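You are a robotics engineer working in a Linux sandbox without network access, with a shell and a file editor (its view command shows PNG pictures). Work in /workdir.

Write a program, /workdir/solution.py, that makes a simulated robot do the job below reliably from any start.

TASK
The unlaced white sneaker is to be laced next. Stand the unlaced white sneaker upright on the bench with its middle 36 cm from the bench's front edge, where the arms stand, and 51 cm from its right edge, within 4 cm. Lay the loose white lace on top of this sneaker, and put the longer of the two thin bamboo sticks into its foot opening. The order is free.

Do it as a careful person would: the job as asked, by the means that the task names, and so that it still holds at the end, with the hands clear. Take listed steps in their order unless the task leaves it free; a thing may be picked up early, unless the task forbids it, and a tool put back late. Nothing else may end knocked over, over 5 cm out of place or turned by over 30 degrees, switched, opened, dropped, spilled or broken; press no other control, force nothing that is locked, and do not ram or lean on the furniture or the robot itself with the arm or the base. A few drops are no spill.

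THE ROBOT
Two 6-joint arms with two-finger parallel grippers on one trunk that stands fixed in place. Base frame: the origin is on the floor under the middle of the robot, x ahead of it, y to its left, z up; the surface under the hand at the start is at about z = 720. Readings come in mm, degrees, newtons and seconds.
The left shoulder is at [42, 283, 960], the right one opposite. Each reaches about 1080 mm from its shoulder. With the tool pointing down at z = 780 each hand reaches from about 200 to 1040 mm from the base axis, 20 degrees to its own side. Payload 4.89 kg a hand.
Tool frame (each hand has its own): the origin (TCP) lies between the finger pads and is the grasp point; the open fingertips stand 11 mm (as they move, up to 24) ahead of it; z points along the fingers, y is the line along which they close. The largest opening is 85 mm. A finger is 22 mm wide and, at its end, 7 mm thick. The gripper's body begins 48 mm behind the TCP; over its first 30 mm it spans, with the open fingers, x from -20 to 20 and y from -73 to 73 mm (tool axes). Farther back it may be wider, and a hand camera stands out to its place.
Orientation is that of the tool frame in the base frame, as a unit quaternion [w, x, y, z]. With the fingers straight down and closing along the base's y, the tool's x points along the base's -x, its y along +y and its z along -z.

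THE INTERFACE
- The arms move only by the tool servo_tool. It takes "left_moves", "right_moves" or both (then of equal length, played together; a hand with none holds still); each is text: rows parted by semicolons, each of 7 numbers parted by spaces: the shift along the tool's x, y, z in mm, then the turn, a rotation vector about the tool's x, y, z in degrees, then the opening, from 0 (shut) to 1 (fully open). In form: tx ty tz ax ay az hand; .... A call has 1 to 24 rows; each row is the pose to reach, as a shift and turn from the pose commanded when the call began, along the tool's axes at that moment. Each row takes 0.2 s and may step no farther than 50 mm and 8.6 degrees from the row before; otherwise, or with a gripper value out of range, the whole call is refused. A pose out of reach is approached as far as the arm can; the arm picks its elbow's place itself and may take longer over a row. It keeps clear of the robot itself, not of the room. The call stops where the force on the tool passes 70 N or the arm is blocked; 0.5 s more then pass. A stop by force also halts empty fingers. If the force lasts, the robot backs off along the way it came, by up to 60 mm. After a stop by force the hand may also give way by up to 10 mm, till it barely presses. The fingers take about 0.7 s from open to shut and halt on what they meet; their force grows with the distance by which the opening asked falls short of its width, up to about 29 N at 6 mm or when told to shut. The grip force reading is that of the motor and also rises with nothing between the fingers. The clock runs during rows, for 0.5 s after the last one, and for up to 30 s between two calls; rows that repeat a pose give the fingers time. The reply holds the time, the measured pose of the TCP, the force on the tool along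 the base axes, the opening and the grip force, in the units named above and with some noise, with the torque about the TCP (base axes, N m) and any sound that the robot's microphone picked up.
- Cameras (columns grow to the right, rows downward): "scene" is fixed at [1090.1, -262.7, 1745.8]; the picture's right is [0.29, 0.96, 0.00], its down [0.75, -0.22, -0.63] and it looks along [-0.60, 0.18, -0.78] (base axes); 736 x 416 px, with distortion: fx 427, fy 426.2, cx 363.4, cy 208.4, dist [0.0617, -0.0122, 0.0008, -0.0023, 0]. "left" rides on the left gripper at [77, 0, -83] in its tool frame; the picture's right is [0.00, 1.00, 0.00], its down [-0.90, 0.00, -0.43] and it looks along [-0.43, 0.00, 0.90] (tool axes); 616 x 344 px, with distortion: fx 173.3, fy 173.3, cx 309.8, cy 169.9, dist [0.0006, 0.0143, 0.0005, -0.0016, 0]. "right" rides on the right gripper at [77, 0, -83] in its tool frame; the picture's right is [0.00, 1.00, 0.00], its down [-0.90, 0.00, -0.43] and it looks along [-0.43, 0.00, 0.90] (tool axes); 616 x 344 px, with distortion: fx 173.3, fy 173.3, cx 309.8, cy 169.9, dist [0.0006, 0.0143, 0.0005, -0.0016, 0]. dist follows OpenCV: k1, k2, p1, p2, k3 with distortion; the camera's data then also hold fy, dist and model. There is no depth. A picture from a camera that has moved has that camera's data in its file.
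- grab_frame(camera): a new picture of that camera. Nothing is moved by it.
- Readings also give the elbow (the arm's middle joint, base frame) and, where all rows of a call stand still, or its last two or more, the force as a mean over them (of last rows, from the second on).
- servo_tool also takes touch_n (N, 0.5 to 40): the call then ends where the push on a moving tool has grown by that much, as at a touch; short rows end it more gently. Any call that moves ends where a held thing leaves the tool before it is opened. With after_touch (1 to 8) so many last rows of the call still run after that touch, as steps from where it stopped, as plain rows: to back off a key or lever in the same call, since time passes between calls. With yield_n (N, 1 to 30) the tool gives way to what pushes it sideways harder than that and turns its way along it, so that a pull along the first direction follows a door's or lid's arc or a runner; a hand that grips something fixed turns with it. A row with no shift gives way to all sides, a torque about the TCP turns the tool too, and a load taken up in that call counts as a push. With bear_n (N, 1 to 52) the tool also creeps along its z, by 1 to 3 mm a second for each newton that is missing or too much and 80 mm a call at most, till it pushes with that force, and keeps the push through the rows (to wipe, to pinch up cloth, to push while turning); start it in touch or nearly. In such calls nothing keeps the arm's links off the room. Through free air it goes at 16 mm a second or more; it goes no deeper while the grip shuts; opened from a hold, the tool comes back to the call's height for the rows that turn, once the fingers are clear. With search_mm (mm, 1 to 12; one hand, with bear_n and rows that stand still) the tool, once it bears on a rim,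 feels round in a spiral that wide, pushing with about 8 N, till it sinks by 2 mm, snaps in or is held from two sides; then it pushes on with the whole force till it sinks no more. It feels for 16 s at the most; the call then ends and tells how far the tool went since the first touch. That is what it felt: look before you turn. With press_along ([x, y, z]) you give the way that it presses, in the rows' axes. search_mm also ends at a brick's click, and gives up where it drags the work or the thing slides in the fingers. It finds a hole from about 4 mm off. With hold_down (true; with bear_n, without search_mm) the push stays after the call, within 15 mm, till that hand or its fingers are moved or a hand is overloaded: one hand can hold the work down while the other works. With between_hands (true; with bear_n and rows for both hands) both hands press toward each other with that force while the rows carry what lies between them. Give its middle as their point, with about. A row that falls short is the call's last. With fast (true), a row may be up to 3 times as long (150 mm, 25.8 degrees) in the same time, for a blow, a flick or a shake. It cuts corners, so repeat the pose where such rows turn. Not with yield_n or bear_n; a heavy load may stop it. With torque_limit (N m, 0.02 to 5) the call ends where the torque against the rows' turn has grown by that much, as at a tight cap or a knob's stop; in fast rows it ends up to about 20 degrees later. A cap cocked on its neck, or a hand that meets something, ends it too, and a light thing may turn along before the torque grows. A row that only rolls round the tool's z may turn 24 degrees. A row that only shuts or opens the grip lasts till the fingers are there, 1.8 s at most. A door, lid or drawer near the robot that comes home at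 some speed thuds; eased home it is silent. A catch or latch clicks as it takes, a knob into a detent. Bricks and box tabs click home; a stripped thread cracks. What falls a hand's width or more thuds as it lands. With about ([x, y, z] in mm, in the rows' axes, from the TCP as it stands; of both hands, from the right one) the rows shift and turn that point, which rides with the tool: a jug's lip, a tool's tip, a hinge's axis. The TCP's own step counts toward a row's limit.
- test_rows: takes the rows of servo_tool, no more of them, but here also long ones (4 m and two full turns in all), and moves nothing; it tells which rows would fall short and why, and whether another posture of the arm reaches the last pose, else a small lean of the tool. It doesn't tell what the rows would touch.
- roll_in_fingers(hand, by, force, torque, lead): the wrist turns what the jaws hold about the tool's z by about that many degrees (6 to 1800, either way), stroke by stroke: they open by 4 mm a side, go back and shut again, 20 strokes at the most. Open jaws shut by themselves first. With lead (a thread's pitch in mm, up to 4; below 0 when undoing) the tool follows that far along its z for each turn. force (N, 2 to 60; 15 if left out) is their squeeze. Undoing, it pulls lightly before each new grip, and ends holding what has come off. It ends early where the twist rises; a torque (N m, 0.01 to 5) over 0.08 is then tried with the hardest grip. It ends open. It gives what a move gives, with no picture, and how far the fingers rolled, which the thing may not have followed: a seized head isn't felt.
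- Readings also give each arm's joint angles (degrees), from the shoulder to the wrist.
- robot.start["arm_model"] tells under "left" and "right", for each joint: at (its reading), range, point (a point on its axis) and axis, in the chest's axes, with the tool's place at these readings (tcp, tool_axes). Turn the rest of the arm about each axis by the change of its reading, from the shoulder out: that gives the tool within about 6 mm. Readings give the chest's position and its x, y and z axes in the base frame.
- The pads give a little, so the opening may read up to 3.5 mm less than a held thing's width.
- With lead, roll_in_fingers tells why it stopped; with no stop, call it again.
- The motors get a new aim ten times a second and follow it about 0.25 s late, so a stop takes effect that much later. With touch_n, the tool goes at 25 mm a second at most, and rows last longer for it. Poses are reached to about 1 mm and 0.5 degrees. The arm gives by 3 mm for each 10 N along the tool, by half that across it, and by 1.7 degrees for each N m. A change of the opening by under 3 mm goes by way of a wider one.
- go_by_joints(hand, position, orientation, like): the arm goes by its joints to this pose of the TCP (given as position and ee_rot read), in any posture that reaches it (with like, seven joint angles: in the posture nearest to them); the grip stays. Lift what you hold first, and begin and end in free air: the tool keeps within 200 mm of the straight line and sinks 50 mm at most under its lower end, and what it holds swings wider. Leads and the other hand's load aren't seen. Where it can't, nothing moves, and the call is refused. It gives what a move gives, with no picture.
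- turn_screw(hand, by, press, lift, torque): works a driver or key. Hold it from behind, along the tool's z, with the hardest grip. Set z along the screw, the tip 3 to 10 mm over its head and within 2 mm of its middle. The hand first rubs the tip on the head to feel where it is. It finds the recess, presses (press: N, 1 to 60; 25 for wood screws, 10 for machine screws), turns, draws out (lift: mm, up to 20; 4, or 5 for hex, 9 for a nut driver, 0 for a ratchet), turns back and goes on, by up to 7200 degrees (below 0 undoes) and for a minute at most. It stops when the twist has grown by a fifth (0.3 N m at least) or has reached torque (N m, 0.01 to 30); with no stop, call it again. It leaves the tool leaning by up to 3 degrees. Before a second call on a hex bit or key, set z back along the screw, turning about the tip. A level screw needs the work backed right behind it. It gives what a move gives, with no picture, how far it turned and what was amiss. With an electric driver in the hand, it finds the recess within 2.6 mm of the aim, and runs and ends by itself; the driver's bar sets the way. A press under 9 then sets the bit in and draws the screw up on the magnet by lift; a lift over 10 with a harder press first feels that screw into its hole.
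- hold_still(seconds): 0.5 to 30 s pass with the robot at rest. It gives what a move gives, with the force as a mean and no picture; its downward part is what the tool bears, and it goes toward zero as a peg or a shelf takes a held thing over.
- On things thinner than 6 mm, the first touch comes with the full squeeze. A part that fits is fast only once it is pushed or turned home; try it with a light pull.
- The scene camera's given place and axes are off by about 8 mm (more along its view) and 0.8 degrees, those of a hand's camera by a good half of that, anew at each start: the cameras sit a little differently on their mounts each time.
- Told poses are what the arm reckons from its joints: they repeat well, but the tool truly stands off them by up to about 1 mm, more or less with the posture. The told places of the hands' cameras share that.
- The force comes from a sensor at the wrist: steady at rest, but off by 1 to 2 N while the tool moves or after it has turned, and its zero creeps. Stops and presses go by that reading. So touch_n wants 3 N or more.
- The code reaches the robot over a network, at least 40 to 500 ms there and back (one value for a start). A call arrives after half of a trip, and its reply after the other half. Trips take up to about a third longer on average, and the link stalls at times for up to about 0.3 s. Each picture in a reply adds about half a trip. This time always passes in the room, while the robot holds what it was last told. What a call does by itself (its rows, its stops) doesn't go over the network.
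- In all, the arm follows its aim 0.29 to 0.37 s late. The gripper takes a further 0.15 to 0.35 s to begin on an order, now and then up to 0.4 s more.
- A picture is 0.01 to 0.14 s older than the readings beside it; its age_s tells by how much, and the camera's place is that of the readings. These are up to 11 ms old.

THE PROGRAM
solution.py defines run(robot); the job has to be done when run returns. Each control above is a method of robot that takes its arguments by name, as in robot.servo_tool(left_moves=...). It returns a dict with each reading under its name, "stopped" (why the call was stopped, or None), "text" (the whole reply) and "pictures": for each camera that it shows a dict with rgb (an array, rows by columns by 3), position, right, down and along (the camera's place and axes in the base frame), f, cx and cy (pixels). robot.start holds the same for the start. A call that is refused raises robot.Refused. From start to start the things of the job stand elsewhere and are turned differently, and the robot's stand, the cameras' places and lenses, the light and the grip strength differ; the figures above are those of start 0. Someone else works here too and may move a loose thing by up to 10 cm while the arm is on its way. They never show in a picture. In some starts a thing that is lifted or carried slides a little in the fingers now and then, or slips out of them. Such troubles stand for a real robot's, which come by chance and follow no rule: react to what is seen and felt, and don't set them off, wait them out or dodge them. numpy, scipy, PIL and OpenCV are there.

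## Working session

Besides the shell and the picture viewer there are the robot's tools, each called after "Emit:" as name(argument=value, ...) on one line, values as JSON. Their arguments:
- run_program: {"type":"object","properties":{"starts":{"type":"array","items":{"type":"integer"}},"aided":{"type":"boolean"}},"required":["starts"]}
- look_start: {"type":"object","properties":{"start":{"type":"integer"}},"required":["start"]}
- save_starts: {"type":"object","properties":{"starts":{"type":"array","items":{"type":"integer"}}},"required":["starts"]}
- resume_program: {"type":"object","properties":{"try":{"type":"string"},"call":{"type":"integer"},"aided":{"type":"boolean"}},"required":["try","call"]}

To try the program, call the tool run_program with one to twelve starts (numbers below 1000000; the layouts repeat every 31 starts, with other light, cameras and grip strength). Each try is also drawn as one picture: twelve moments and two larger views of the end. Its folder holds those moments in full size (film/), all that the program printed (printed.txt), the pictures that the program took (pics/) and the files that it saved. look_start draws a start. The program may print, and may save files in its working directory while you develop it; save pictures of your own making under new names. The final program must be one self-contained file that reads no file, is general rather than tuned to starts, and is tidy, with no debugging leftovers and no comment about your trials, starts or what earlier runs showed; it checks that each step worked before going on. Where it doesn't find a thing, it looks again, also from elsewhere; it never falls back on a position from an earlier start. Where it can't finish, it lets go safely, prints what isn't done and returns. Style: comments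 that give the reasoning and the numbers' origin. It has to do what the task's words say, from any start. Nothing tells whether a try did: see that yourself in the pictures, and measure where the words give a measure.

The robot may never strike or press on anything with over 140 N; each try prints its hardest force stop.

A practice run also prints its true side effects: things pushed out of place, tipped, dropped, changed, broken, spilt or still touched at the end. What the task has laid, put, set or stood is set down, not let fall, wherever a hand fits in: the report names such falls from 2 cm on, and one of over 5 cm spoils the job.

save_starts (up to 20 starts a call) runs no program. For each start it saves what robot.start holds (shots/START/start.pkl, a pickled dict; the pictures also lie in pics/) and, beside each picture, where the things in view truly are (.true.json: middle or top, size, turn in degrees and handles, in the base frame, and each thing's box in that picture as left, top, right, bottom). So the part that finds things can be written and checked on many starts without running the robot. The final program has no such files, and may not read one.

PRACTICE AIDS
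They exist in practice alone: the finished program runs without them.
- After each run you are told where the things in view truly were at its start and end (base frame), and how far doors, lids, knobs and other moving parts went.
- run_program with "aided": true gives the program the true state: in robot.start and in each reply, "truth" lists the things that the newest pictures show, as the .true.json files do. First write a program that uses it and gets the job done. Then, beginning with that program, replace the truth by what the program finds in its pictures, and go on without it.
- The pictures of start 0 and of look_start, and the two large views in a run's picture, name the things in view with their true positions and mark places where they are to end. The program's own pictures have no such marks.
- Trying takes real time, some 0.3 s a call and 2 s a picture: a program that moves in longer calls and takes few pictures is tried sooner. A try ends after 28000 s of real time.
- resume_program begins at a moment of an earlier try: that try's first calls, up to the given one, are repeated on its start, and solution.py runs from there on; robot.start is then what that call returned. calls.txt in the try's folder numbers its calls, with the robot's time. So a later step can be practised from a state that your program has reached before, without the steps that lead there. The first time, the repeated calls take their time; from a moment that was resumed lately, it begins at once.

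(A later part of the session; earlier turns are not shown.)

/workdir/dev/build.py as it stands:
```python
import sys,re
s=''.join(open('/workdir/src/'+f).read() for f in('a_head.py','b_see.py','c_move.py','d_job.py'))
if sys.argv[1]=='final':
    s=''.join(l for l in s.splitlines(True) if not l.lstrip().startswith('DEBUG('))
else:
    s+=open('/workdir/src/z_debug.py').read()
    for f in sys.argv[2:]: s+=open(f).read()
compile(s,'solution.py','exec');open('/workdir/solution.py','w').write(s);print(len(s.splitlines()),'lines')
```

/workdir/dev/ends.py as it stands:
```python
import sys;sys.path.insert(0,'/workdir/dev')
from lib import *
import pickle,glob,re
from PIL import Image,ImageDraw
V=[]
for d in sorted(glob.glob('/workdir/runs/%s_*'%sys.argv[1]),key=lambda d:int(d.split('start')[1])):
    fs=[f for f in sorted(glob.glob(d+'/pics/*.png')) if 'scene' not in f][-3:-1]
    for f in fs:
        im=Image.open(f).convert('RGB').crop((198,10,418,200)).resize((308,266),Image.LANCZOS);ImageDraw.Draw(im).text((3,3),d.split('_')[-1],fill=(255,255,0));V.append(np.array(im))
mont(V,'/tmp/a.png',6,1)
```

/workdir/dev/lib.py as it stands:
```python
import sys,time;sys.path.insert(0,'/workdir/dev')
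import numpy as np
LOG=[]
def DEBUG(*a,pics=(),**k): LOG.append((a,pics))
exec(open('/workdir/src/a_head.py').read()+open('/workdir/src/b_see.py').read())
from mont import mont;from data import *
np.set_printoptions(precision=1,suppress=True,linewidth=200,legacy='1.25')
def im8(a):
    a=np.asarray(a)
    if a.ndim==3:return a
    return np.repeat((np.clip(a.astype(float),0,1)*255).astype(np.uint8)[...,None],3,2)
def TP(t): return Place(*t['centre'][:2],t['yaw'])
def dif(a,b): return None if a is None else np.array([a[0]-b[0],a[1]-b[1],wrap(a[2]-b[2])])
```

```bash
cd /workdir; cat dev/x_drop.py; echo ------; cat dev/x_drop2.py; echo -----; cat dev/x_spill.py; grep -l "let fall" -r runs --include=*.txt | head; grep -v "^cand\|^loops\|^lace\|PIC\|^MEASURE\|^ON" runs/057_start3021/log.txt | sed -n '/t183.7/,/t2[45][0-9]/p' | cut -c1-170
```

```text
def _run(robot):
    j=stub(robot);j.stick_in=False
    mv=Arm.move;todo=list(DROPS)
    def move(self,position=None,yaw=None,pitch=None,*a,**k):
        if todo and pitch is None and k.get('point') is STICK_TIP and k.get('rest')==2:
            f=todo.pop(0);p0=self.position+self.axes@STICK_TIP
            mv(self,p0+f*(position-p0),**k);mv(self,opening=.1);self.opening=0;mv(self)
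            t=truth(robot,'bamboo lacing stick') or truth(robot,'bamboo lacing stick',self.side);print('drop',f,t and (j.sneaker.to_own(t['centre']),round(wrap(t['yaw']-j.sneaker.yaw))))
            return False
        return mv(self,position,yaw,pitch,*a,**k)
    Arm.move=move
    j.find_bench=j.find_sneaker=lambda:None
    try: j.do();print('END',j.not_done())
    except Unfinished as e: print('UNF',e,j.not_done())
------
def _run(robot):
    j=stub(robot)
    mv=Arm.move;todo=list(DROPS)
    def move(self,position=None,yaw=None,pitch=None,*a,**k):
        if todo and pitch==-TONGUE_SLOPE:
            f=todo.pop(0)
            mv(self,position+about_z(j.sneaker.yaw)@[f[0],f[1],0],yaw,pitch,**k);mv(self,self.position-f[2]*UP,step=10);mv(self,opening=.8,rest=4);self.rise();self.opening=0;mv(self,rest=4)
            t=truth(robot,'white lace') or truth(robot,'white lace',self.side);print('drop',f,t and j.sneaker.to_own(t['centre']))
            return False
        return mv(self,position,yaw,pitch,*a,**k)
    Arm.move=move
    j.find_bench=j.find_sneaker=lambda:None
    try: j.do();print('END',j.not_done())
    except Unfinished as e: print('UNF',e,j.not_done())
-----
def tr(robot,arm):
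    T={t['name']:t for t in robot.grab_frame(camera=arm.side)['truth']};s=T['unlaced white sneaker']
    return Place(*s['centre'][:2],s['yaw']).to_own(T['white lace']['centre']).round() if 'white lace' in T else None
_K=[]
def _run(robot):
    j=Job(robot);j.find_bench();j.find_sneaker();j.stick_in=True;j.inspect();last=None
    try:
      for off in OFFS:
        LACE_REST[1]=off
        for k in range(4):
            g=j.lay_lace(last);j.put_back(g);last=Place.under(j.arm.position);LACE_REST[1]=4
            j.inspect();_K.extend(_P[-2:])
            print('   ',off,k,tr(robot,j.arm),j.lace_on,j.lace_half_on,j.stick_in,[l for l in _L if l.startswith('ON')][-1])
            if j.lace_on:break
        else:break
        j.laid_from=j.laid_from[:1];j.lace_half_on=True;j.lace_on=False
    except Missing as e:print(e)
    _pk.dump(_P,open('all.pkl','wb'));_P[:]=_K
OFFS=[-12,-16,22,26,-20]
  r t183.7 [ 539.4 -287.   920.9] y91 p40 w0.0 F[ 0.4  0.4 -0.2] stopped in row 9 (right hand): the held thing left the tool; the commanded pose is now the measured one
  r t188.4 [ 540.4 -222.5  853.6] y91 p40 w0.0 F[-0.1 -0.3  0.4] 
HEEL [0.570, 0.603]
  r t190.1 [ 540.5 -222.6  853.6] y91 p40 w25.9 F[-0.1 -0.1  0.3] 
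  r t192.0 [ 539.8 -189.7  892.5] y91 p40 w25.9 F[ 0.  -0.2 -0.2] 
  r t193.1 [ 539.7 -189.8  909.4] y91 p40 w25.9 F[ 0.2 -0.1 -0.3] 
  r t196.3 [ 531.8 -140.1  992.7] y35 p-17 w85.3 F[-1.7 -1.5  0.8] 
  r t199.7 [ 650.1 -214.7  940.8] y-35 p27 w85.3 F[-1.6 -4.1  3.3] 
IN [-72.5 -23.2] [27.4 23. ] 0.0 0.075
  r t202.7 [ 522.6 -126.2  992.5] y-25 p-20 w85.3 F[-2.6 -4.4  2.1] 
  r t205.8 [651.9 -81.  950.1] y25 p23 w85.3 F[-1.1 -2.5  2.4] 
  r t208.4 [ 681.3 -134.7  933.1] y0 p30 w85.3 F[-0.5 -2.8  2.6] 
  r t211.5 [ 551.7 -108.9  990.7] y60 p-7 w85.3 F[-1.  -0.8  0.8] 
STATE Place(x=537.448, y=-124.773, yaw=90.595) ["the stick isn't in the foot opening", "the lace isn't on the sneaker"]
  r t214.8 [ 582.  -190.1 1035.6] y-0 p-0 w85.3 F[-1.9 -2.8  1.7] 
line [[ 474.3 -240.4  722. ]  [ 612.7 -343.3  722. ]] 0.096 0.157
  r t217.3 [ 589.9 -292.   985.4] y0 p0 w85.3 F[-1.7 -3.3  1.5] 
line [[ 475.  -239.5  722. ]  [ 614.5 -343.6  722. ]] 0.150 0.237
GRIP 0.801 45.064 [ 588.8 -324.4  744. ] 143.251 0.0
  r t222.4 [ 589.2 -324.4  910.9] y143 p-0 w85.3 F[-0.3  1.6  0.1] 
  r t223.7 [ 588.3 -324.4  863.3] y143 p-0 w85.3 F[-0.7  1.5  0. ] 
line [[ 477.4 -240.2  722. ]  [ 614.3 -342.7  722. ]] 0.116 0.228
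GRIP 0.800 45.411 [ 589.8 -324.4  744. ] 143.163 0.0
  r t225.5 [ 590.7 -324.6  864.6] y143 p0 w21.2 F[-0.3  1.5 -0.2] 
  r t230.9 [ 588.8 -324.5  751.6] y143 p0 w21.2 F[0.2 0.  0.6] 
  r t233.2 [ 589.7 -324.7  743.9] y143 p0 w21.2 F[0.3 0.1 0.3] stopped in row 9 (right hand): the force on the tool changed by as much as was asked; the commanded pose no
  r t234.4 [ 589.4 -324.7  743.9] y143 p0 w21.2 F[0.3 0.3 0.6] stopped in row 3 (right hand): the force on the tool changed by as much as was asked; the commanded pose no
  r t236.3 [ 589.4 -324.8  744.1] y143 p0 w3.6 F[-0.3 -0.1  0.6] 
  r t239.7 [ 589.  -324.5  910. ] y143 p0 w3.6 F[-0.4  0.2 -0.5] 
  r t243.4 [416.5 -63.7 926.7] y91 p0 w3.6 F[-0.9 -0.7  0.1] 
```

```bash
cd /workdir; python3 dev/build.py final; md5sum solution.py dev/final_056.py
```

```text
1203 lines
ef6db4295ea2faa7490ce4d187b5d2a5  solution.py
ef6db4295ea2faa7490ce4d187b5d2a5  dev/final_056.py
```

Emit:
run_program(starts=[3023,3024,3025,3026,3027,3029,3030,3033,3035,3041,3059,3038])

```text
start 3023: the program ran to its end; ended at 235 s after 126 calls; force stops 0; side effects: none; picture: runs/058_start3023/film.png
truly, at the start (base frame, mm): unlaced white sneaker middle [378.0, 158.0, 773.0], turned 130.0 degrees; workbench top [535.0, 30.0, 720.0], turned -90.0 degrees; white lace middle [351.0, -207.0, 727.0]; bamboo lacing stick middle [570.0, 175.0, 722.0], turned 65.0 degrees; striped lace middle [679.0, 347.0, 750.0]; white sneaker middle [691.0, 295.0, 773.0], turned -54.0 degrees; brown dusting brush middle [705.0, -335.0, 737.0], turned -2.0 degrees; shoe cleaner spray trigger middle [509.0, -481.0, 900.0], turned to -0.0 degrees (shut 0.0, open 20.0); cream polishing rag middle [722.0, -83.0, 726.0], its own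 corners [[643.0, -57.0, 723.0], [645.0, -58.0, 729.0], [794.0, -47.0, 729.0], [792.0, -44.0, 723.0]], 55% lying open; sponge middle [550.0, -400.0, 736.0]; black canvas shoe middle [757.0, 18.0, 764.0], turned 169.0 degrees; beige skate shoe middle [950.0, 475.0, 867.0], turned 19.0 degrees; lid of the black polish middle [815.0, -400.0, 735.0], turned -90.0 degrees; pale buffing brush middle [645.0, -460.0, 737.0], turned -95.0 degrees; tin of black polish middle [815.0, -400.0, 730.0], turned -90.0 degrees; black polishing brush middle [720.0, -465.0, 737.0], turned -86.0 degrees
truly, at the end (base frame, mm): unlaced white sneaker middle [538.0, -70.0, 773.0], turned 90.0 degrees; workbench top [535.0, 30.0, 720.0], turned -90.0 degrees; white lace middle [543.0, -43.0, 802.0]; bamboo lacing stick middle [541.0, -145.0, 793.0], turned 90.0 degrees; cream polishing rag middle [722.0, -83.0, 726.0], its own corners [[643.0, -57.0, 723.0], [645.0, -58.0, 729.0], [794.0, -47.0, 729.0], [792.0, -44.0, 723.0]], 55% lying open; black canvas shoe middle [757.0, 18.0, 764.0], turned 169.0 degrees; shoe cleaner spray trigger middle [509.0, -481.0, 900.0], turned to -0.0 degrees (shut 0.0, open 20.0)
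truly, parts that move: shoe cleaner spray trigger turns from 0 (shut) to 20 (open) degrees: -0 at the start, -0 to -0 on the way, -0 at the end
Moving the sneaker.
Putting the stick in.
It slipped out of the fingers.
Putting the stick in.
Laying the lace.
Done: the sneaker stands at its place, with the stick in it and the lace on top.

start 3024: the program ran to its end; ended at 201 s after 121 calls; force stops 0; side effects: none; picture: runs/058_start3024/film.png
truly, at the start (base frame, mm): unlaced white sneaker middle [336.0, 35.0, 773.0], turned 179.0 degrees; workbench top [535.0, -70.0, 720.0], turned -90.0 degrees; white lace middle [351.0, -307.0, 727.0]; bamboo lacing stick middle [570.0, 75.0, 722.0], turned 65.0 degrees; shoe cleaner spray trigger middle [509.0, -581.0, 900.0], turned to -0.0 degrees (shut 0.0, open 20.0); white sneaker middle [691.0, 195.0, 773.0], turned -54.0 degrees; striped lace middle [679.0, 247.0, 750.0]; shoe cleaner spray middle [520.0, -610.0, 832.0], turned -70.0 degrees; sponge middle [550.0, -500.0, 736.0]; brown dusting brush middle [705.0, -435.0, 737.0], turned -2.0 degrees; pale buffing brush middle [645.0, -560.0, 737.0], turned -95.0 degrees
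truly, at the end (base frame, mm): unlaced white sneaker middle [524.0, -158.0, 773.0], turned 90.0 degrees; workbench top [535.0, -70.0, 720.0], turned -90.0 degrees; white lace middle [528.0, -134.0, 804.0]; bamboo lacing stick middle [525.0, -222.0, 789.0], turned 90.0 degrees; cream polishing rag middle [722.0, -183.0, 726.0], its own corners [[643.0, -157.0, 723.0], [645.0, -158.0, 729.0], [794.0, -147.0, 729.0], [792.0, -144.0, 723.0]], 55% lying open; black canvas shoe middle [757.0, -82.0, 764.0], turned 169.0 degrees
truly, parts that move: shoe cleaner spray trigger turns from 0 (shut) to 20 (open) degrees: -0 at the start, -0 to -0 on the way, -0 at the end
Moving the sneaker.
Moving the sneaker.
Putting the stick in.
Laying the lace.
Done: the sneaker stands at its place, with the stick in it and the lace on top.

start 3025: the program ran to its end; ended at 279 s after 166 calls; force stops 0; side effects: none; picture: runs/058_start3025/film.png
truly, at the start (base frame, mm): unlaced white sneaker middle [386.0, 167.0, 773.0], turned -92.0 degrees; workbench top [535.0, -20.0, 720.0], turned -90.0 degrees; white lace middle [351.0, -257.0, 727.0]; bamboo lacing stick middle [570.0, 125.0, 722.0], turned 65.0 degrees; cream polishing rag middle [722.0, -133.0, 726.0], its own corners [[643.0, -107.0, 723.0], [645.0, -108.0, 729.0], [794.0, -97.0, 729.0], [792.0, -94.0, 723.0]], 55% lying open; striped lace middle [679.0, 297.0, 750.0]; black canvas shoe middle [757.0, -32.0, 764.0], turned 169.0 degrees; white sneaker middle [691.0, 245.0, 773.0], turned -54.0 degrees; shoe cleaner spray trigger middle [509.0, -531.0, 900.0], turned to -0.0 degrees (shut 0.0, open 20.0); brown dusting brush middle [705.0, -385.0, 737.0], turned -2.0 degrees;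 sponge middle [550.0, -450.0, 736.0]
truly, at the end (base frame, mm): unlaced white sneaker middle [535.0, -121.0, 773.0], turned 90.0 degrees; workbench top [535.0, -20.0, 720.0], turned -90.0 degrees; white lace middle [530.0, -102.0, 804.0]; bamboo lacing stick middle [536.0, -198.0, 794.0], turned 91.0 degrees; cream polishing rag middle [722.0, -133.0, 726.0], its own corners [[643.0, -107.0, 723.0], [645.0, -108.0, 729.0], [794.0, -97.0, 729.0], [792.0, -94.0, 723.0]], 55% lying open; black canvas shoe middle [757.0, -32.0, 764.0], turned 169.0 degrees; shoe cleaner spray trigger middle [509.0, -531.0, 900.0], turned to -0.0 degrees (shut 0.0, open 20.0)
truly, parts that move: shoe cleaner spray trigger turns from 0 (shut) to 20 (open) degrees: -0 at the start, -0 to -0 on the way, -0 at the end
Moving the sneaker.
Moving the sneaker.
Putting the stick in.
It slipped out of the fingers.
Putting the stick in.
It slipped out of the fingers.
Putting the stick in.
Laying the lace.
Done: the sneaker stands at its place, with the stick in it and the lace on top.

start 3026: the program ran to its end; ended at 211 s after 113 calls; force stops 0; side effects: none; picture: runs/058_start3026/film.png
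truly, at the start (base frame, mm): unlaced white sneaker middle [311.0, 166.0, 773.0], turned -166.0 degrees; workbench top [485.0, -20.0, 720.0], turned -90.0 degrees; white lace middle [301.0, -258.0, 727.0]; bamboo lacing stick middle [520.0, 125.0, 722.0], turned 65.0 degrees; striped lace middle [628.0, 297.0, 750.0]; white sneaker middle [640.0, 245.0, 773.0], turned -54.0 degrees; cream polishing rag middle [671.0, -133.0, 726.0], its own corners [[593.0, -107.0, 723.0], [595.0, -109.0, 729.0], [743.0, -97.0, 729.0], [741.0, -94.0, 723.0]], 55% lying open
truly, at the end (base frame, mm): unlaced white sneaker middle [474.0, -122.0, 773.0], turned 90.0 degrees; workbench top [485.0, -20.0, 720.0], turned -90.0 degrees; white lace middle [477.0, -99.0, 803.0]; bamboo lacing stick middle [474.0, -194.0, 792.0], turned 92.0 degrees; cream polishing rag middle [671.0, -133.0, 726.0], its own corners [[593.0, -107.0, 723.0], [595.0, -109.0, 729.0], [743.0, -97.0, 729.0], [741.0, -94.0, 723.0]], 55% lying open; black canvas shoe middle [706.0, -32.0, 764.0], turned 169.0 degrees; shoe cleaner spray trigger middle [459.0, -531.0, 900.0], turned to -0.0 degrees (shut 0.0, open 20.0)
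truly, parts that move: shoe cleaner spray trigger turns from 0 (shut) to 20 (open) degrees: -0 at the start, -0 to -0 on the way, -0 at the end
Moving the sneaker.
Putting the stick in.
Laying the lace.
Done: the sneaker stands at its place, with the stick in it and the lace on top.

start 3027: the program ran to its end; ended at 251 s after 116 calls; force stops 0; side effects: none; picture: runs/058_start3027/film.png
truly, at the start (base frame, mm): unlaced white sneaker middle [391.0, 69.0, 773.0], turned 90.0 degrees; workbench top [585.0, 30.0, 720.0], turned -90.0 degrees; white lace middle [401.0, -207.0, 727.0]; bamboo lacing stick middle [620.0, 175.0, 722.0], turned 65.0 degrees; shoe cleaner spray trigger middle [559.0, -481.0, 900.0], turned to -0.0 degrees (shut 0.0, open 20.0); shoe cleaner spray middle [570.0, -510.0, 832.0], turned -70.0 degrees; sponge middle [600.0, -400.0, 736.0]; brown dusting brush middle [755.0, -335.0, 737.0], turned -2.0 degrees; pale buffing brush middle [695.0, -460.0, 737.0], turned -95.0 degrees; white sneaker middle [741.0, 295.0, 773.0], turned -54.0 degrees; striped lace middle [729.0, 347.0, 750.0]; black polishing brush middle [770.0, -465.0, 737.0], turned -86.0 degrees; cream polishing rag middle [772.0, -83.0, 726.0], its own corners [[693.0, -57.0, 723.0], [695.0, -58.0, 729.0], [844.0, -47.0, 729.0], [842.0, -44.0, 723.0]], 55% lying open
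truly, at the end (base frame, mm): unlaced white sneaker middle [583.0, -73.0, 773.0], turned 90.0 degrees; white lace middle [585.0, -52.0, 806.0]; bamboo lacing stick middle [584.0, -139.0, 789.0], turned 90.0 degrees; cream polishing rag middle [772.0, -83.0, 726.0], its own corners [[693.0, -57.0, 723.0], [695.0, -58.0, 729.0], [844.0, -47.0, 729.0], [842.0, -44.0, 723.0]], 55% lying open; black canvas shoe middle [807.0, 18.0, 764.0], turned 169.0 degrees; shoe cleaner spray trigger middle [559.0, -481.0, 900.0], turned to -0.0 degrees (shut 0.0, open 20.0)
truly, parts that move: shoe cleaner spray trigger turns from 0 (shut) to 20 (open) degrees: -0 at the start, -0 to -0 on the way, -0 at the end
Moving the sneaker.
Putting the stick in.
Laying the lace.
Done: the sneaker stands at its place, with the stick in it and the lace on top.

start 3029: the program ran to its end; ended at 189 s after 105 calls; force stops 0; side effects: none; picture: runs/058_start3029/film.png
truly, at the start (base frame, mm): unlaced white sneaker middle [258.0, 64.0, 773.0], turned 91.0 degrees; workbench top [535.0, -20.0, 720.0], turned -90.0 degrees; white lace middle [351.0, -257.0, 727.0]; bamboo lacing stick middle [570.0, 125.0, 722.0], turned 65.0 degrees; shoe cleaner spray trigger middle [509.0, -531.0, 900.0], turned to -0.0 degrees (shut 0.0, open 20.0); brown dusting brush middle [705.0, -385.0, 737.0], turned -2.0 degrees; sponge middle [550.0, -450.0, 736.0]; pale buffing brush middle [645.0, -510.0, 737.0], turned -95.0 degrees; lid of the black polish middle [815.0, -450.0, 735.0], turned -90.0 degrees; black polishing brush middle [720.0, -515.0, 737.0], turned -86.0 degrees; shoe cleaner spray middle [520.0, -560.0, 832.0], turned -70.0 degrees; cream polishing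 rag middle [722.0, -133.0, 726.0], its own corners [[643.0, -107.0, 723.0], [645.0, -108.0, 729.0], [794.0, -97.0, 729.0], [792.0, -94.0, 723.0]], 55% lying open; lid of the clear polish middle [810.0, -560.0, 735.0], turned -90.0 degrees; tin of clear polish middle [810.0, -560.0, 730.0], turned -90.0 degrees; white sneaker middle [691.0, 245.0, 773.0], turned -54.0 degrees; striped lace middle [679.0, 297.0, 750.0]
truly, at the end (base frame, mm): unlaced white sneaker middle [527.0, -120.0, 773.0], turned 90.0 degrees; workbench top [535.0, -20.0, 720.0], turned -90.0 degrees; white lace middle [532.0, -98.0, 806.0]; bamboo lacing stick middle [528.0, -193.0, 792.0], turned 91.0 degrees; cream polishing rag middle [722.0, -133.0, 726.0], its own corners [[643.0, -107.0, 723.0], [645.0, -108.0, 729.0], [794.0, -97.0, 729.0], [792.0, -94.0, 723.0]], 55% lying open; black canvas shoe middle [757.0, -32.0, 764.0], turned 169.0 degrees; shoe cleaner spray trigger middle [509.0, -531.0, 900.0], turned to -0.0 degrees (shut 0.0, open 20.0)
truly, parts that move: shoe cleaner spray trigger turns from 0 (shut) to 20 (open) degrees: -0 at the start, -0 to -0 on the way, -0 at the end
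Moving the sneaker.
Putting the stick in.
Laying the lace.
Done: the sneaker stands at its place, with the stick in it and the lace on top.

start 3030: the program ran to its end; ended at 252 s after 122 calls; force stops 0; side effects: none; picture: runs/058_start3030/film.png
truly, at the start (base frame, mm): unlaced white sneaker middle [312.0, 274.0, 773.0], turned 87.0 degrees; workbench top [585.0, 30.0, 720.0], turned -90.0 degrees; white lace middle [401.0, -207.0, 727.0]; bamboo lacing stick middle [620.0, 175.0, 722.0], turned 65.0 degrees; striped lace middle [729.0, 347.0, 750.0]; white sneaker middle [741.0, 295.0, 773.0], turned -54.0 degrees
truly, at the end (base frame, mm): unlaced white sneaker middle [576.0, -68.0, 773.0], turned 89.0 degrees; white lace middle [580.0, -43.0, 802.0]; bamboo lacing stick middle [578.0, -140.0, 792.0], turned 89.0 degrees; cream polishing rag middle [772.0, -83.0, 726.0], its own corners [[693.0, -57.0, 723.0], [695.0, -58.0, 729.0], [844.0, -46.0, 729.0], [842.0, -44.0, 723.0]], 55% lying open; black canvas shoe middle [807.0, 19.0, 764.0], turned 169.0 degrees; shoe cleaner spray trigger middle [560.0, -481.0, 900.0], turned to -0.0 degrees (shut 0.0, open 20.0)
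truly, parts that move: shoe cleaner spray trigger turns from 0 (shut) to 20 (open) degrees: -0 at the start, -0 to -0 on the way, -0 at the end
Moving the sneaker.
Putting the stick in.
Laying the lace.
Done: the sneaker stands at its place, with the stick in it and the lace on top.

start 3033: the program ran to its end; ended at 323 s after 172 calls; force stops 0; side effects: none; picture: runs/058_start3033/film.png
truly, at the start (base frame, mm): unlaced white sneaker middle [273.0, 140.0, 773.0], turned -87.0 degrees; workbench top [535.0, -20.0, 720.0], turned -90.0 degrees; white lace middle [351.0, -257.0, 727.0]; bamboo lacing stick middle [570.0, 125.0, 722.0], turned 65.0 degrees; striped lace middle [679.0, 297.0, 750.0]; white sneaker middle [691.0, 245.0, 773.0], turned -54.0 degrees; beige skate shoe middle [950.0, 425.0, 867.0], turned 19.0 degrees; cream polishing rag middle [722.0, -133.0, 726.0], its own corners [[643.0, -107.0, 723.0], [645.0, -108.0, 729.0], [794.0, -97.0, 729.0], [792.0, -94.0, 723.0]], 55% lying open; orange-heeled running shoe middle [991.0, 338.0, 849.0], turned 11.0 degrees; shoe cleaner spray trigger middle [509.0, -531.0, 900.0], turned to -0.0 degrees (shut 0.0, open 20.0); blue palm brush middle [849.0, 232.0, 735.0], turned -65.0 degrees; black canvas shoe middle [757.0, -32.0, 764.0], turned 169.0 degrees; beige skate shoe middle [930.0, 457.0, 777.0], turned 13.0 degrees
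truly, at the end (base frame, mm): unlaced white sneaker middle [543.0, -121.0, 773.0], turned 91.0 degrees; white lace middle [554.0, -97.0, 799.0]; bamboo lacing stick middle [544.0, -195.0, 793.0], turned 91.0 degrees; cream polishing rag middle [722.0, -133.0, 726.0], its own corners [[643.0, -107.0, 723.0], [645.0, -108.0, 729.0], [794.0, -97.0, 729.0], [792.0, -94.0, 723.0]], 55% lying open; black canvas shoe middle [757.0, -32.0, 764.0], turned 169.0 degrees; shoe cleaner spray trigger middle [509.0, -531.0, 900.0], turned to -0.0 degrees (shut 0.0, open 20.0)
truly, parts that move: shoe cleaner spray trigger turns from 0 (shut) to 20 (open) degrees: -0 at the start, -0 to -0 on the way, -0 at the end
Moving the sneaker.
Moving the sneaker.
Putting the stick in.
It slipped out of the fingers.
Putting the stick in.
It slipped out of the fingers.
Putting the stick in.
Laying the lace.
Done: the sneaker stands at its place, with the stick in it and the lace on top.

start 3035: the program ran to its end; ended at 207 s after 114 calls; force stops 0; side effects: none; picture: runs/058_start3035/film.png
truly, at the start (base frame, mm): unlaced white sneaker middle [337.0, 218.0, 773.0], turned 1.0 degrees; workbench top [485.0, 30.0, 720.0], turned -90.0 degrees; white lace middle [301.0, -207.0, 727.0]; bamboo lacing stick middle [520.0, 175.0, 722.0], turned 65.0 degrees; striped lace middle [629.0, 347.0, 750.0]; white sneaker middle [641.0, 295.0, 773.0], turned -54.0 degrees; black canvas shoe middle [707.0, 18.0, 764.0], turned 169.0 degrees; cream polishing rag middle [672.0, -83.0, 726.0], its own corners [[593.0, -57.0, 723.0], [595.0, -58.0, 729.0], [744.0, -47.0, 729.0], [742.0, -44.0, 723.0]], 55% lying open; beige skate shoe middle [900.0, 475.0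, 867.0], turned 19.0 degrees; blue palm brush middle [799.0, 282.0, 735.0], turned -65.0 degrees; black canvas shoe middle [769.0, 110.0, 764.0], turned -6.0 degrees; orange-heeled running shoe middle [941.0, 388.0, 849.0], turned 11.0 degrees; black lace middle [831.0, 211.0, 742.0]; beige skate shoe middle [880.0, 507.0, 777.0], turned 13.0 degrees
truly, at the end (base frame, mm): unlaced white sneaker middle [477.0, -70.0, 773.0], turned 89.0 degrees; workbench top [485.0, 30.0, 720.0], turned -90.0 degrees; white lace middle [478.0, -49.0, 804.0]; bamboo lacing stick middle [476.0, -141.0, 791.0], turned 89.0 degrees; cream polishing rag middle [672.0, -83.0, 726.0], its own corners [[593.0, -57.0, 723.0], [595.0, -58.0, 729.0], [744.0, -47.0, 729.0], [742.0, -44.0, 723.0]], 55% lying open; black canvas shoe middle [707.0, 18.0, 764.0], turned 169.0 degrees; shoe cleaner spray trigger middle [459.0, -481.0, 900.0], turned to -0.0 degrees (shut 0.0, open 20.0)
truly, parts that move: shoe cleaner spray trigger turns from 0 (shut) to 20 (open) degrees: -0 at the start, -0 to -0 on the way, -0 at the end
Moving the sneaker.
Putting the stick in.
Laying the lace.
Done: the sneaker stands at its place, with the stick in it and the lace on top.

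start 3041: the program ran to its end; ended at 440 s after 240 calls; force stops 0; side effects: none; picture: runs/058_start3041/film.png
truly, at the start (base frame, mm): unlaced white sneaker middle [326.0, 31.0, 773.0], turned 91.0 degrees; workbench top [485.0, -70.0, 720.0], turned -90.0 degrees; white lace middle [301.0, -307.0, 727.0]; bamboo lacing stick middle [520.0, 75.0, 722.0], turned 65.0 degrees; white sneaker middle [641.0, 195.0, 773.0], turned -54.0 degrees; striped lace middle [629.0, 247.0, 750.0]; shoe cleaner spray trigger middle [459.0, -581.0, 900.0], turned to -0.0 degrees (shut 0.0, open 20.0); brown dusting brush middle [655.0, -435.0, 737.0], turned -2.0 degrees; blue palm brush middle [799.0, 182.0, 735.0], turned -65.0 degrees; black lace middle [831.0, 111.0, 742.0]; black canvas shoe middle [768.0, 10.0, 764.0], turned -6.0 degrees; lid of the black polish middle [765.0, -500.0, 735.0], turned -90.0 degrees; black lace middle [837.0, 126.0, 730.0]; beige skate shoe middle [900.0, 375.0, 867.0], turned 19.0 degrees; orange-heeled running shoe middle [941.0, 288.0, 849.0], turned 11.0 degrees; black polishing brush middle [670.0, -565.0, 737.0], turned -86.0 degrees
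truly, at the end (base frame, mm): unlaced white sneaker middle [478.0, -165.0, 773.0], turned 89.0 degrees; workbench top [485.0, -70.0, 720.0], turned -90.0 degrees; white lace middle [478.0, -148.0, 806.0]; bamboo lacing stick middle [478.0, -239.0, 793.0], turned -90.0 degrees; cream polishing rag middle [672.0, -183.0, 726.0], its own corners [[593.0, -157.0, 723.0], [595.0, -158.0, 729.0], [744.0, -147.0, 729.0], [742.0, -144.0, 723.0]], 55% lying open; black canvas shoe middle [707.0, -82.0, 764.0], turned 169.0 degrees; shoe cleaner spray trigger middle [459.0, -581.0, 900.0], turned to -0.0 degrees (shut 0.0, open 20.0)
truly, parts that move: shoe cleaner spray trigger turns from 0 (shut) to 20 (open) degrees: -0 at the start, -0 to -0 on the way, -0 at the end
Moving the sneaker.
Putting the stick in.
It slipped out of the fingers.
Putting the stick in.
It slipped out of the fingers.
Putting the stick in.
It slipped out of the fingers.
Putting the stick in.
It slipped out of the fingers.
Putting the stick in.
It slipped out of the fingers.
Putting the stick in.
Putting the stick in.
Laying the lace.
Done: the sneaker stands at its place, with the stick in it and the lace on top.

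start 3059: the program ran to its end; ended at 239 s after 122 calls; force stops 0; side effects: none; picture: runs/058_start3059/film.png
truly, at the start (base frame, mm): unlaced white sneaker middle [340.0, 136.0, 773.0], turned -87.0 degrees; workbench top [485.0, -70.0, 720.0], turned -90.0 degrees; white lace middle [301.0, -307.0, 727.0]; bamboo lacing stick middle [520.0, 75.0, 722.0], turned 65.0 degrees; shoe cleaner spray trigger middle [459.0, -581.0, 900.0], turned to -0.0 degrees (shut 0.0, open 20.0); brown dusting brush middle [655.0, -435.0, 737.0], turned -2.0 degrees; cream polishing rag middle [672.0, -183.0, 726.0], its own corners [[593.0, -157.0, 723.0], [595.0, -158.0, 729.0], [744.0, -147.0, 729.0], [742.0, -144.0, 723.0]], 55% lying open; beige skate shoe middle [900.0, 375.0, 867.0], turned 19.0 degrees; striped lace middle [629.0, 247.0, 750.0]; sponge middle [500.0, -500.0, 736.0]; white sneaker middle [641.0, 195.0, 773.0], turned -54.0 degrees; black canvas shoe middle [707.0, -82.0, 764.0], turned 169.0 degrees; pale buffing brush middle [595.0, -560.0, 737.0], turned -95.0 degrees; lid of the black polish middle [765.0, -500.0, 735.0], turned -90.0 degrees; orange-heeled running shoe middle [941.0, 288.0, 849.0], turned 11.0 degrees; shoe cleaner spray middle [470.0, -610.0, 832.0], turned -70.0 degrees
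truly, at the end (base frame, mm): unlaced white sneaker middle [487.0, -177.0, 773.0], turned 90.0 degrees; workbench top [485.0, -70.0, 720.0], turned -90.0 degrees; white lace middle [507.0, -157.0, 804.0]; bamboo lacing stick middle [488.0, -249.0, 792.0], turned 90.0 degrees; cream polishing rag middle [672.0, -183.0, 726.0], its own corners [[593.0, -157.0, 723.0], [595.0, -158.0, 729.0], [744.0, -147.0, 729.0], [742.0, -144.0, 723.0]], 55% lying open; black canvas shoe middle [707.0, -82.0, 764.0], turned 169.0 degrees; shoe cleaner spray trigger middle [459.0, -581.0, 900.0], turned to -0.0 degrees (shut 0.0, open 20.0)
truly, parts that move: shoe cleaner spray trigger turns from 0 (shut) to 20 (open) degrees: -0 at the start, -0 to -0 on the way, -0 at the end
Moving the sneaker.
Putting the stick in.
Laying the lace.
Done: the sneaker stands at its place, with the stick in it and the lace on top.

start 3038: the program ran to its end; ended at 194 s after 105 calls; force stops 0; side effects: none; picture: runs/058_start3038/film.png
truly, at the start (base frame, mm): unlaced white sneaker middle [317.0, 56.0, 773.0], turned -42.0 degrees; workbench top [535.0, -20.0, 720.0], turned -90.0 degrees; white lace middle [351.0, -257.0, 727.0]; bamboo lacing stick middle [570.0, 125.0, 722.0], turned 65.0 degrees; shoe cleaner spray trigger middle [509.0, -531.0, 900.0], turned to -0.0 degrees (shut 0.0, open 20.0); brown dusting brush middle [705.0, -385.0, 737.0], turned -2.0 degrees; sponge middle [550.0, -450.0, 736.0]; shoe cleaner spray middle [520.0, -560.0, 832.0], turned -70.0 degrees; pale buffing brush middle [645.0, -510.0, 737.0], turned -95.0 degrees; cream polishing rag middle [722.0, -133.0, 726.0], its own corners [[643.0, -107.0, 723.0], [645.0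, -108.0, 729.0], [794.0, -97.0, 729.0], [792.0, -94.0, 723.0]], 55% lying open; black polishing brush middle [720.0, -515.0, 737.0], turned -86.0 degrees; striped lace middle [679.0, 297.0, 750.0]; lid of the black polish middle [815.0, -450.0, 735.0], turned -90.0 degrees; white sneaker middle [691.0, 245.0, 773.0], turned -54.0 degrees; tin of black polish middle [815.0, -450.0, 730.0], turned -90.0 degrees; black canvas shoe middle [757.0, -32.0, 764.0], turned 169.0 degrees
truly, at the end (base frame, mm): unlaced white sneaker middle [525.0, -123.0, 773.0], turned 90.0 degrees; workbench top [535.0, -20.0, 720.0], turned -90.0 degrees; white lace middle [528.0, -100.0, 805.0]; bamboo lacing stick middle [527.0, -198.0, 793.0], turned 90.0 degrees; cream polishing rag middle [722.0, -133.0, 726.0], its own corners [[643.0, -107.0, 723.0], [645.0, -108.0, 729.0], [794.0, -97.0, 729.0], [792.0, -94.0, 723.0]], 55% lying open; black canvas shoe middle [757.0, -32.0, 764.0], turned 169.0 degrees; shoe cleaner spray trigger middle [509.0, -531.0, 900.0], turned to -0.0 degrees (shut 0.0, open 20.0)
truly, parts that move: shoe cleaner spray trigger turns from 0 (shut) to 20 (open) degrees: -0 at the start, -0 to -0 on the way, -0 at the end
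Moving the sneaker.
Putting the stick in.
Laying the lace.
Done: the sneaker stands at its place, with the stick in it and the lace on top.
```

```bash
cd /workdir; python3 dev/ends.py 058
```

```text
(no output)
```

View /tmp/a.png

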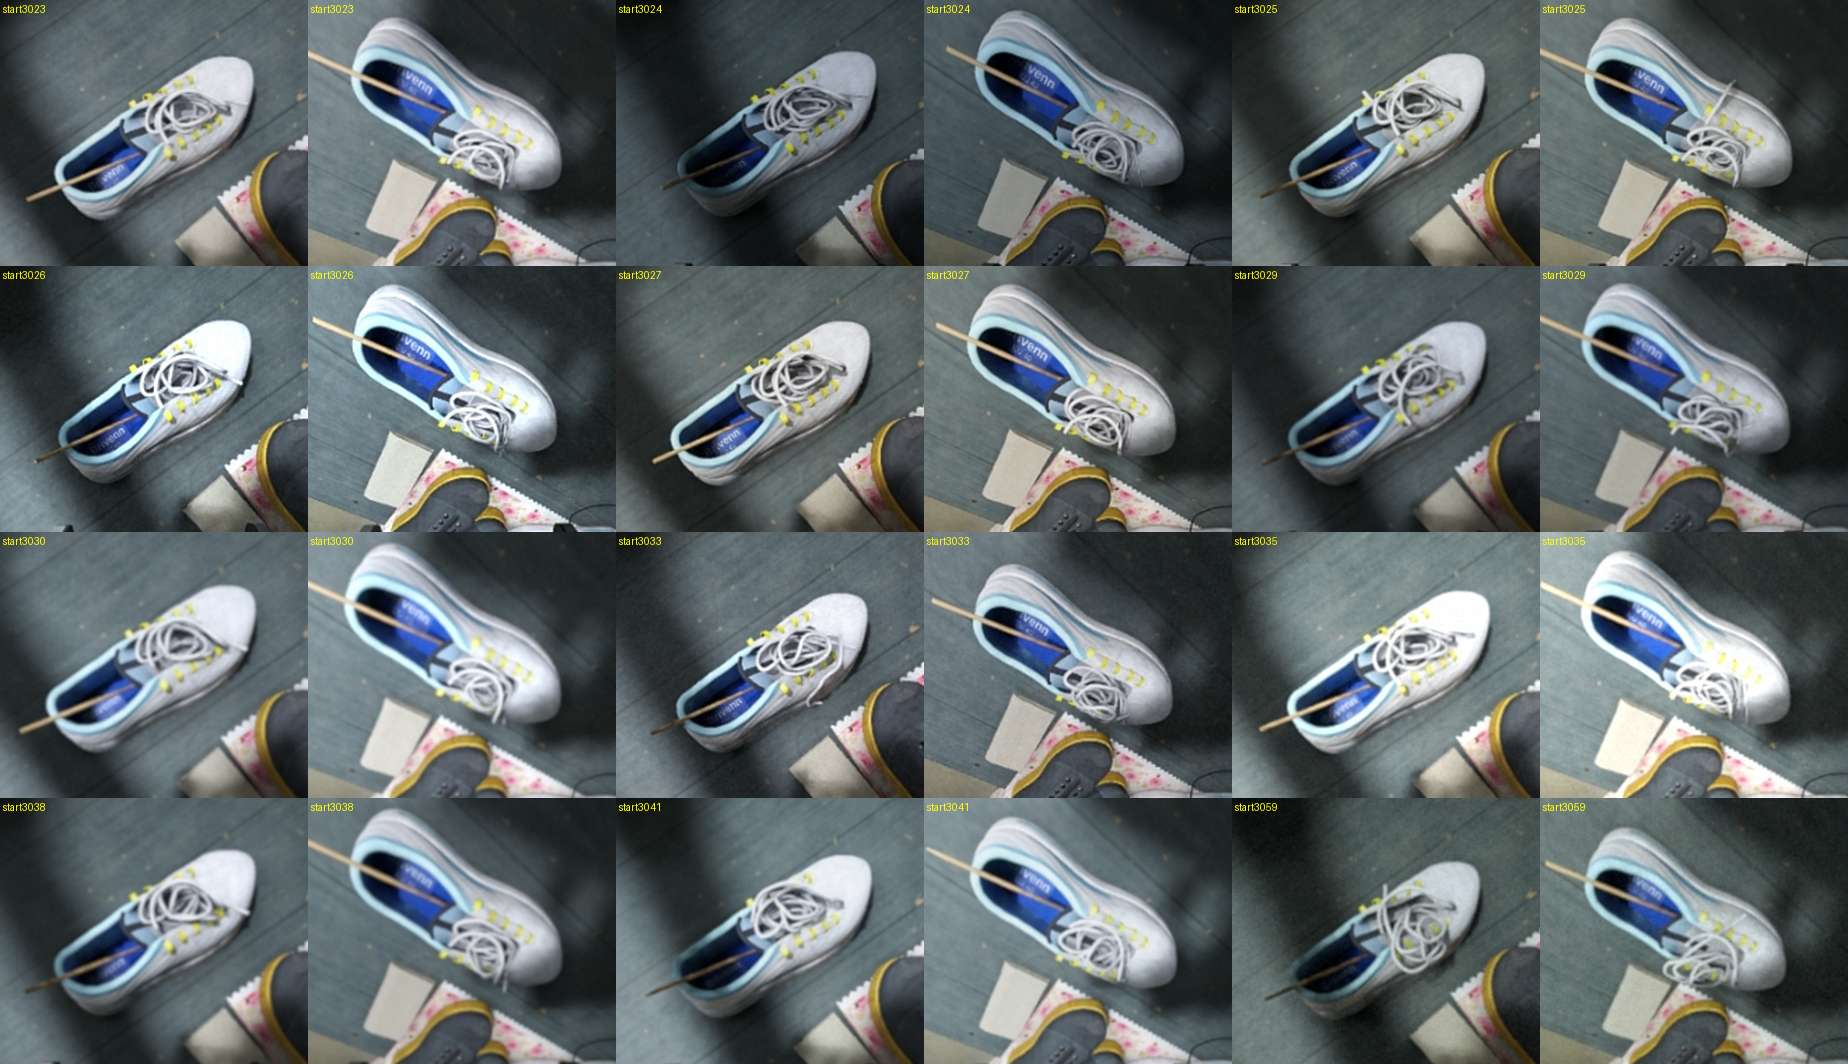

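```bash
cd /workdir; ls runs/058_start3059/film | tr '\n' ' '; python3 - <<'E'
import glob
from PIL import Image
out=Image.new('RGB',(1500,760))
for r,n in enumerate((3033,3059)):
    d='runs/058_start%d'%n
    fs=[f for f in sorted(glob.glob(d+'/pics/*.png')) if 'scene' not in f][-3:]
    for c,f in enumerate(fs):
        box=(228,35,408,172) if c<2 else (248,60,368,151)
        out.paste(Image.open(f).convert('RGB').crop(box).resize((500,380),Image.LANCZOS),(500*c,380*r))
out.save('/tmp/b.png')
E
```

```text
00_0s.png 01_22s.png 02_36s.png 03_54s.png 04_73s.png 05_88s.png 06_114s.png 07_127s.png 08_158s.png 09_189s.png 10_214s.png 11_239s.png 
```

View /tmp/b.png

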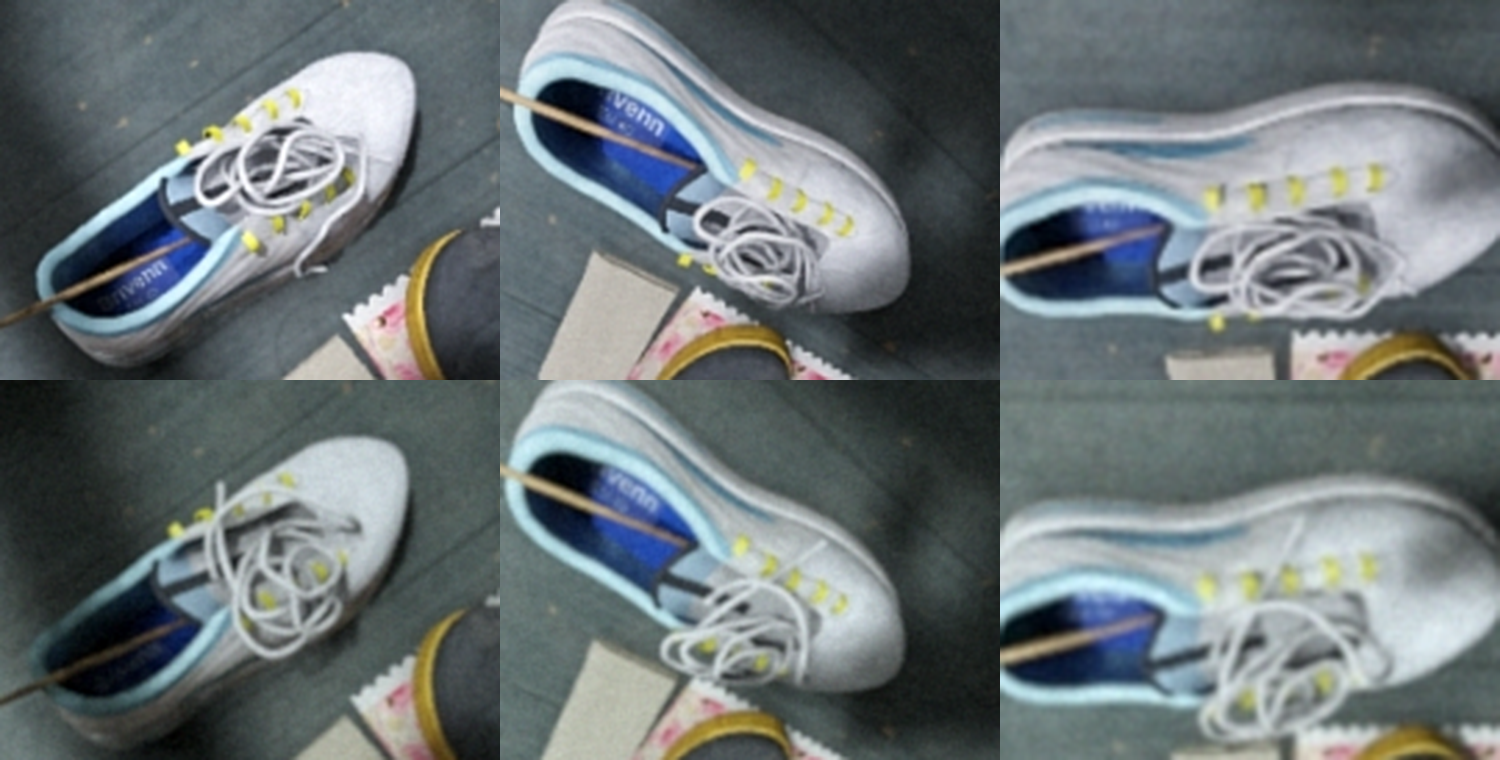

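```bash
cd /workdir; md5sum solution.py runs/056_start3011/solution.py runs/058_start3059/solution.py; grep -c DEBUG solution.py; for d in runs/056_* runs/058_*; do n=$(grep -c slipped $d/printed.txt); m=$(grep -c "Moving the sneaker" $d/printed.txt); [ $n -gt 0 -o $m -gt 1 ] && echo "$d slips=$n sneaker_moves=$m"; done; grep -L "^Done" runs/056_*/printed.txt runs/058_*/printed.txt
```

```text
ef6db4295ea2faa7490ce4d187b5d2a5  solution.py
ef6db4295ea2faa7490ce4d187b5d2a5  runs/056_start3011/solution.py
ef6db4295ea2faa7490ce4d187b5d2a5  runs/058_start3059/solution.py
0
runs/056_start3018 slips=1 sneaker_moves=2
runs/056_start3019 slips=1 sneaker_moves=1
runs/056_start3020 slips=0 sneaker_moves=3
runs/056_start3021 slips=4 sneaker_moves=1
runs/056_start3022 slips=2 sneaker_moves=1
runs/058_start3023 slips=1 sneaker_moves=1
runs/058_start3024 slips=0 sneaker_moves=2
runs/058_start3025 slips=2 sneaker_moves=2
runs/058_start3033 slips=2 sneaker_moves=2
runs/058_start3041 slips=5 sneaker_moves=1
```

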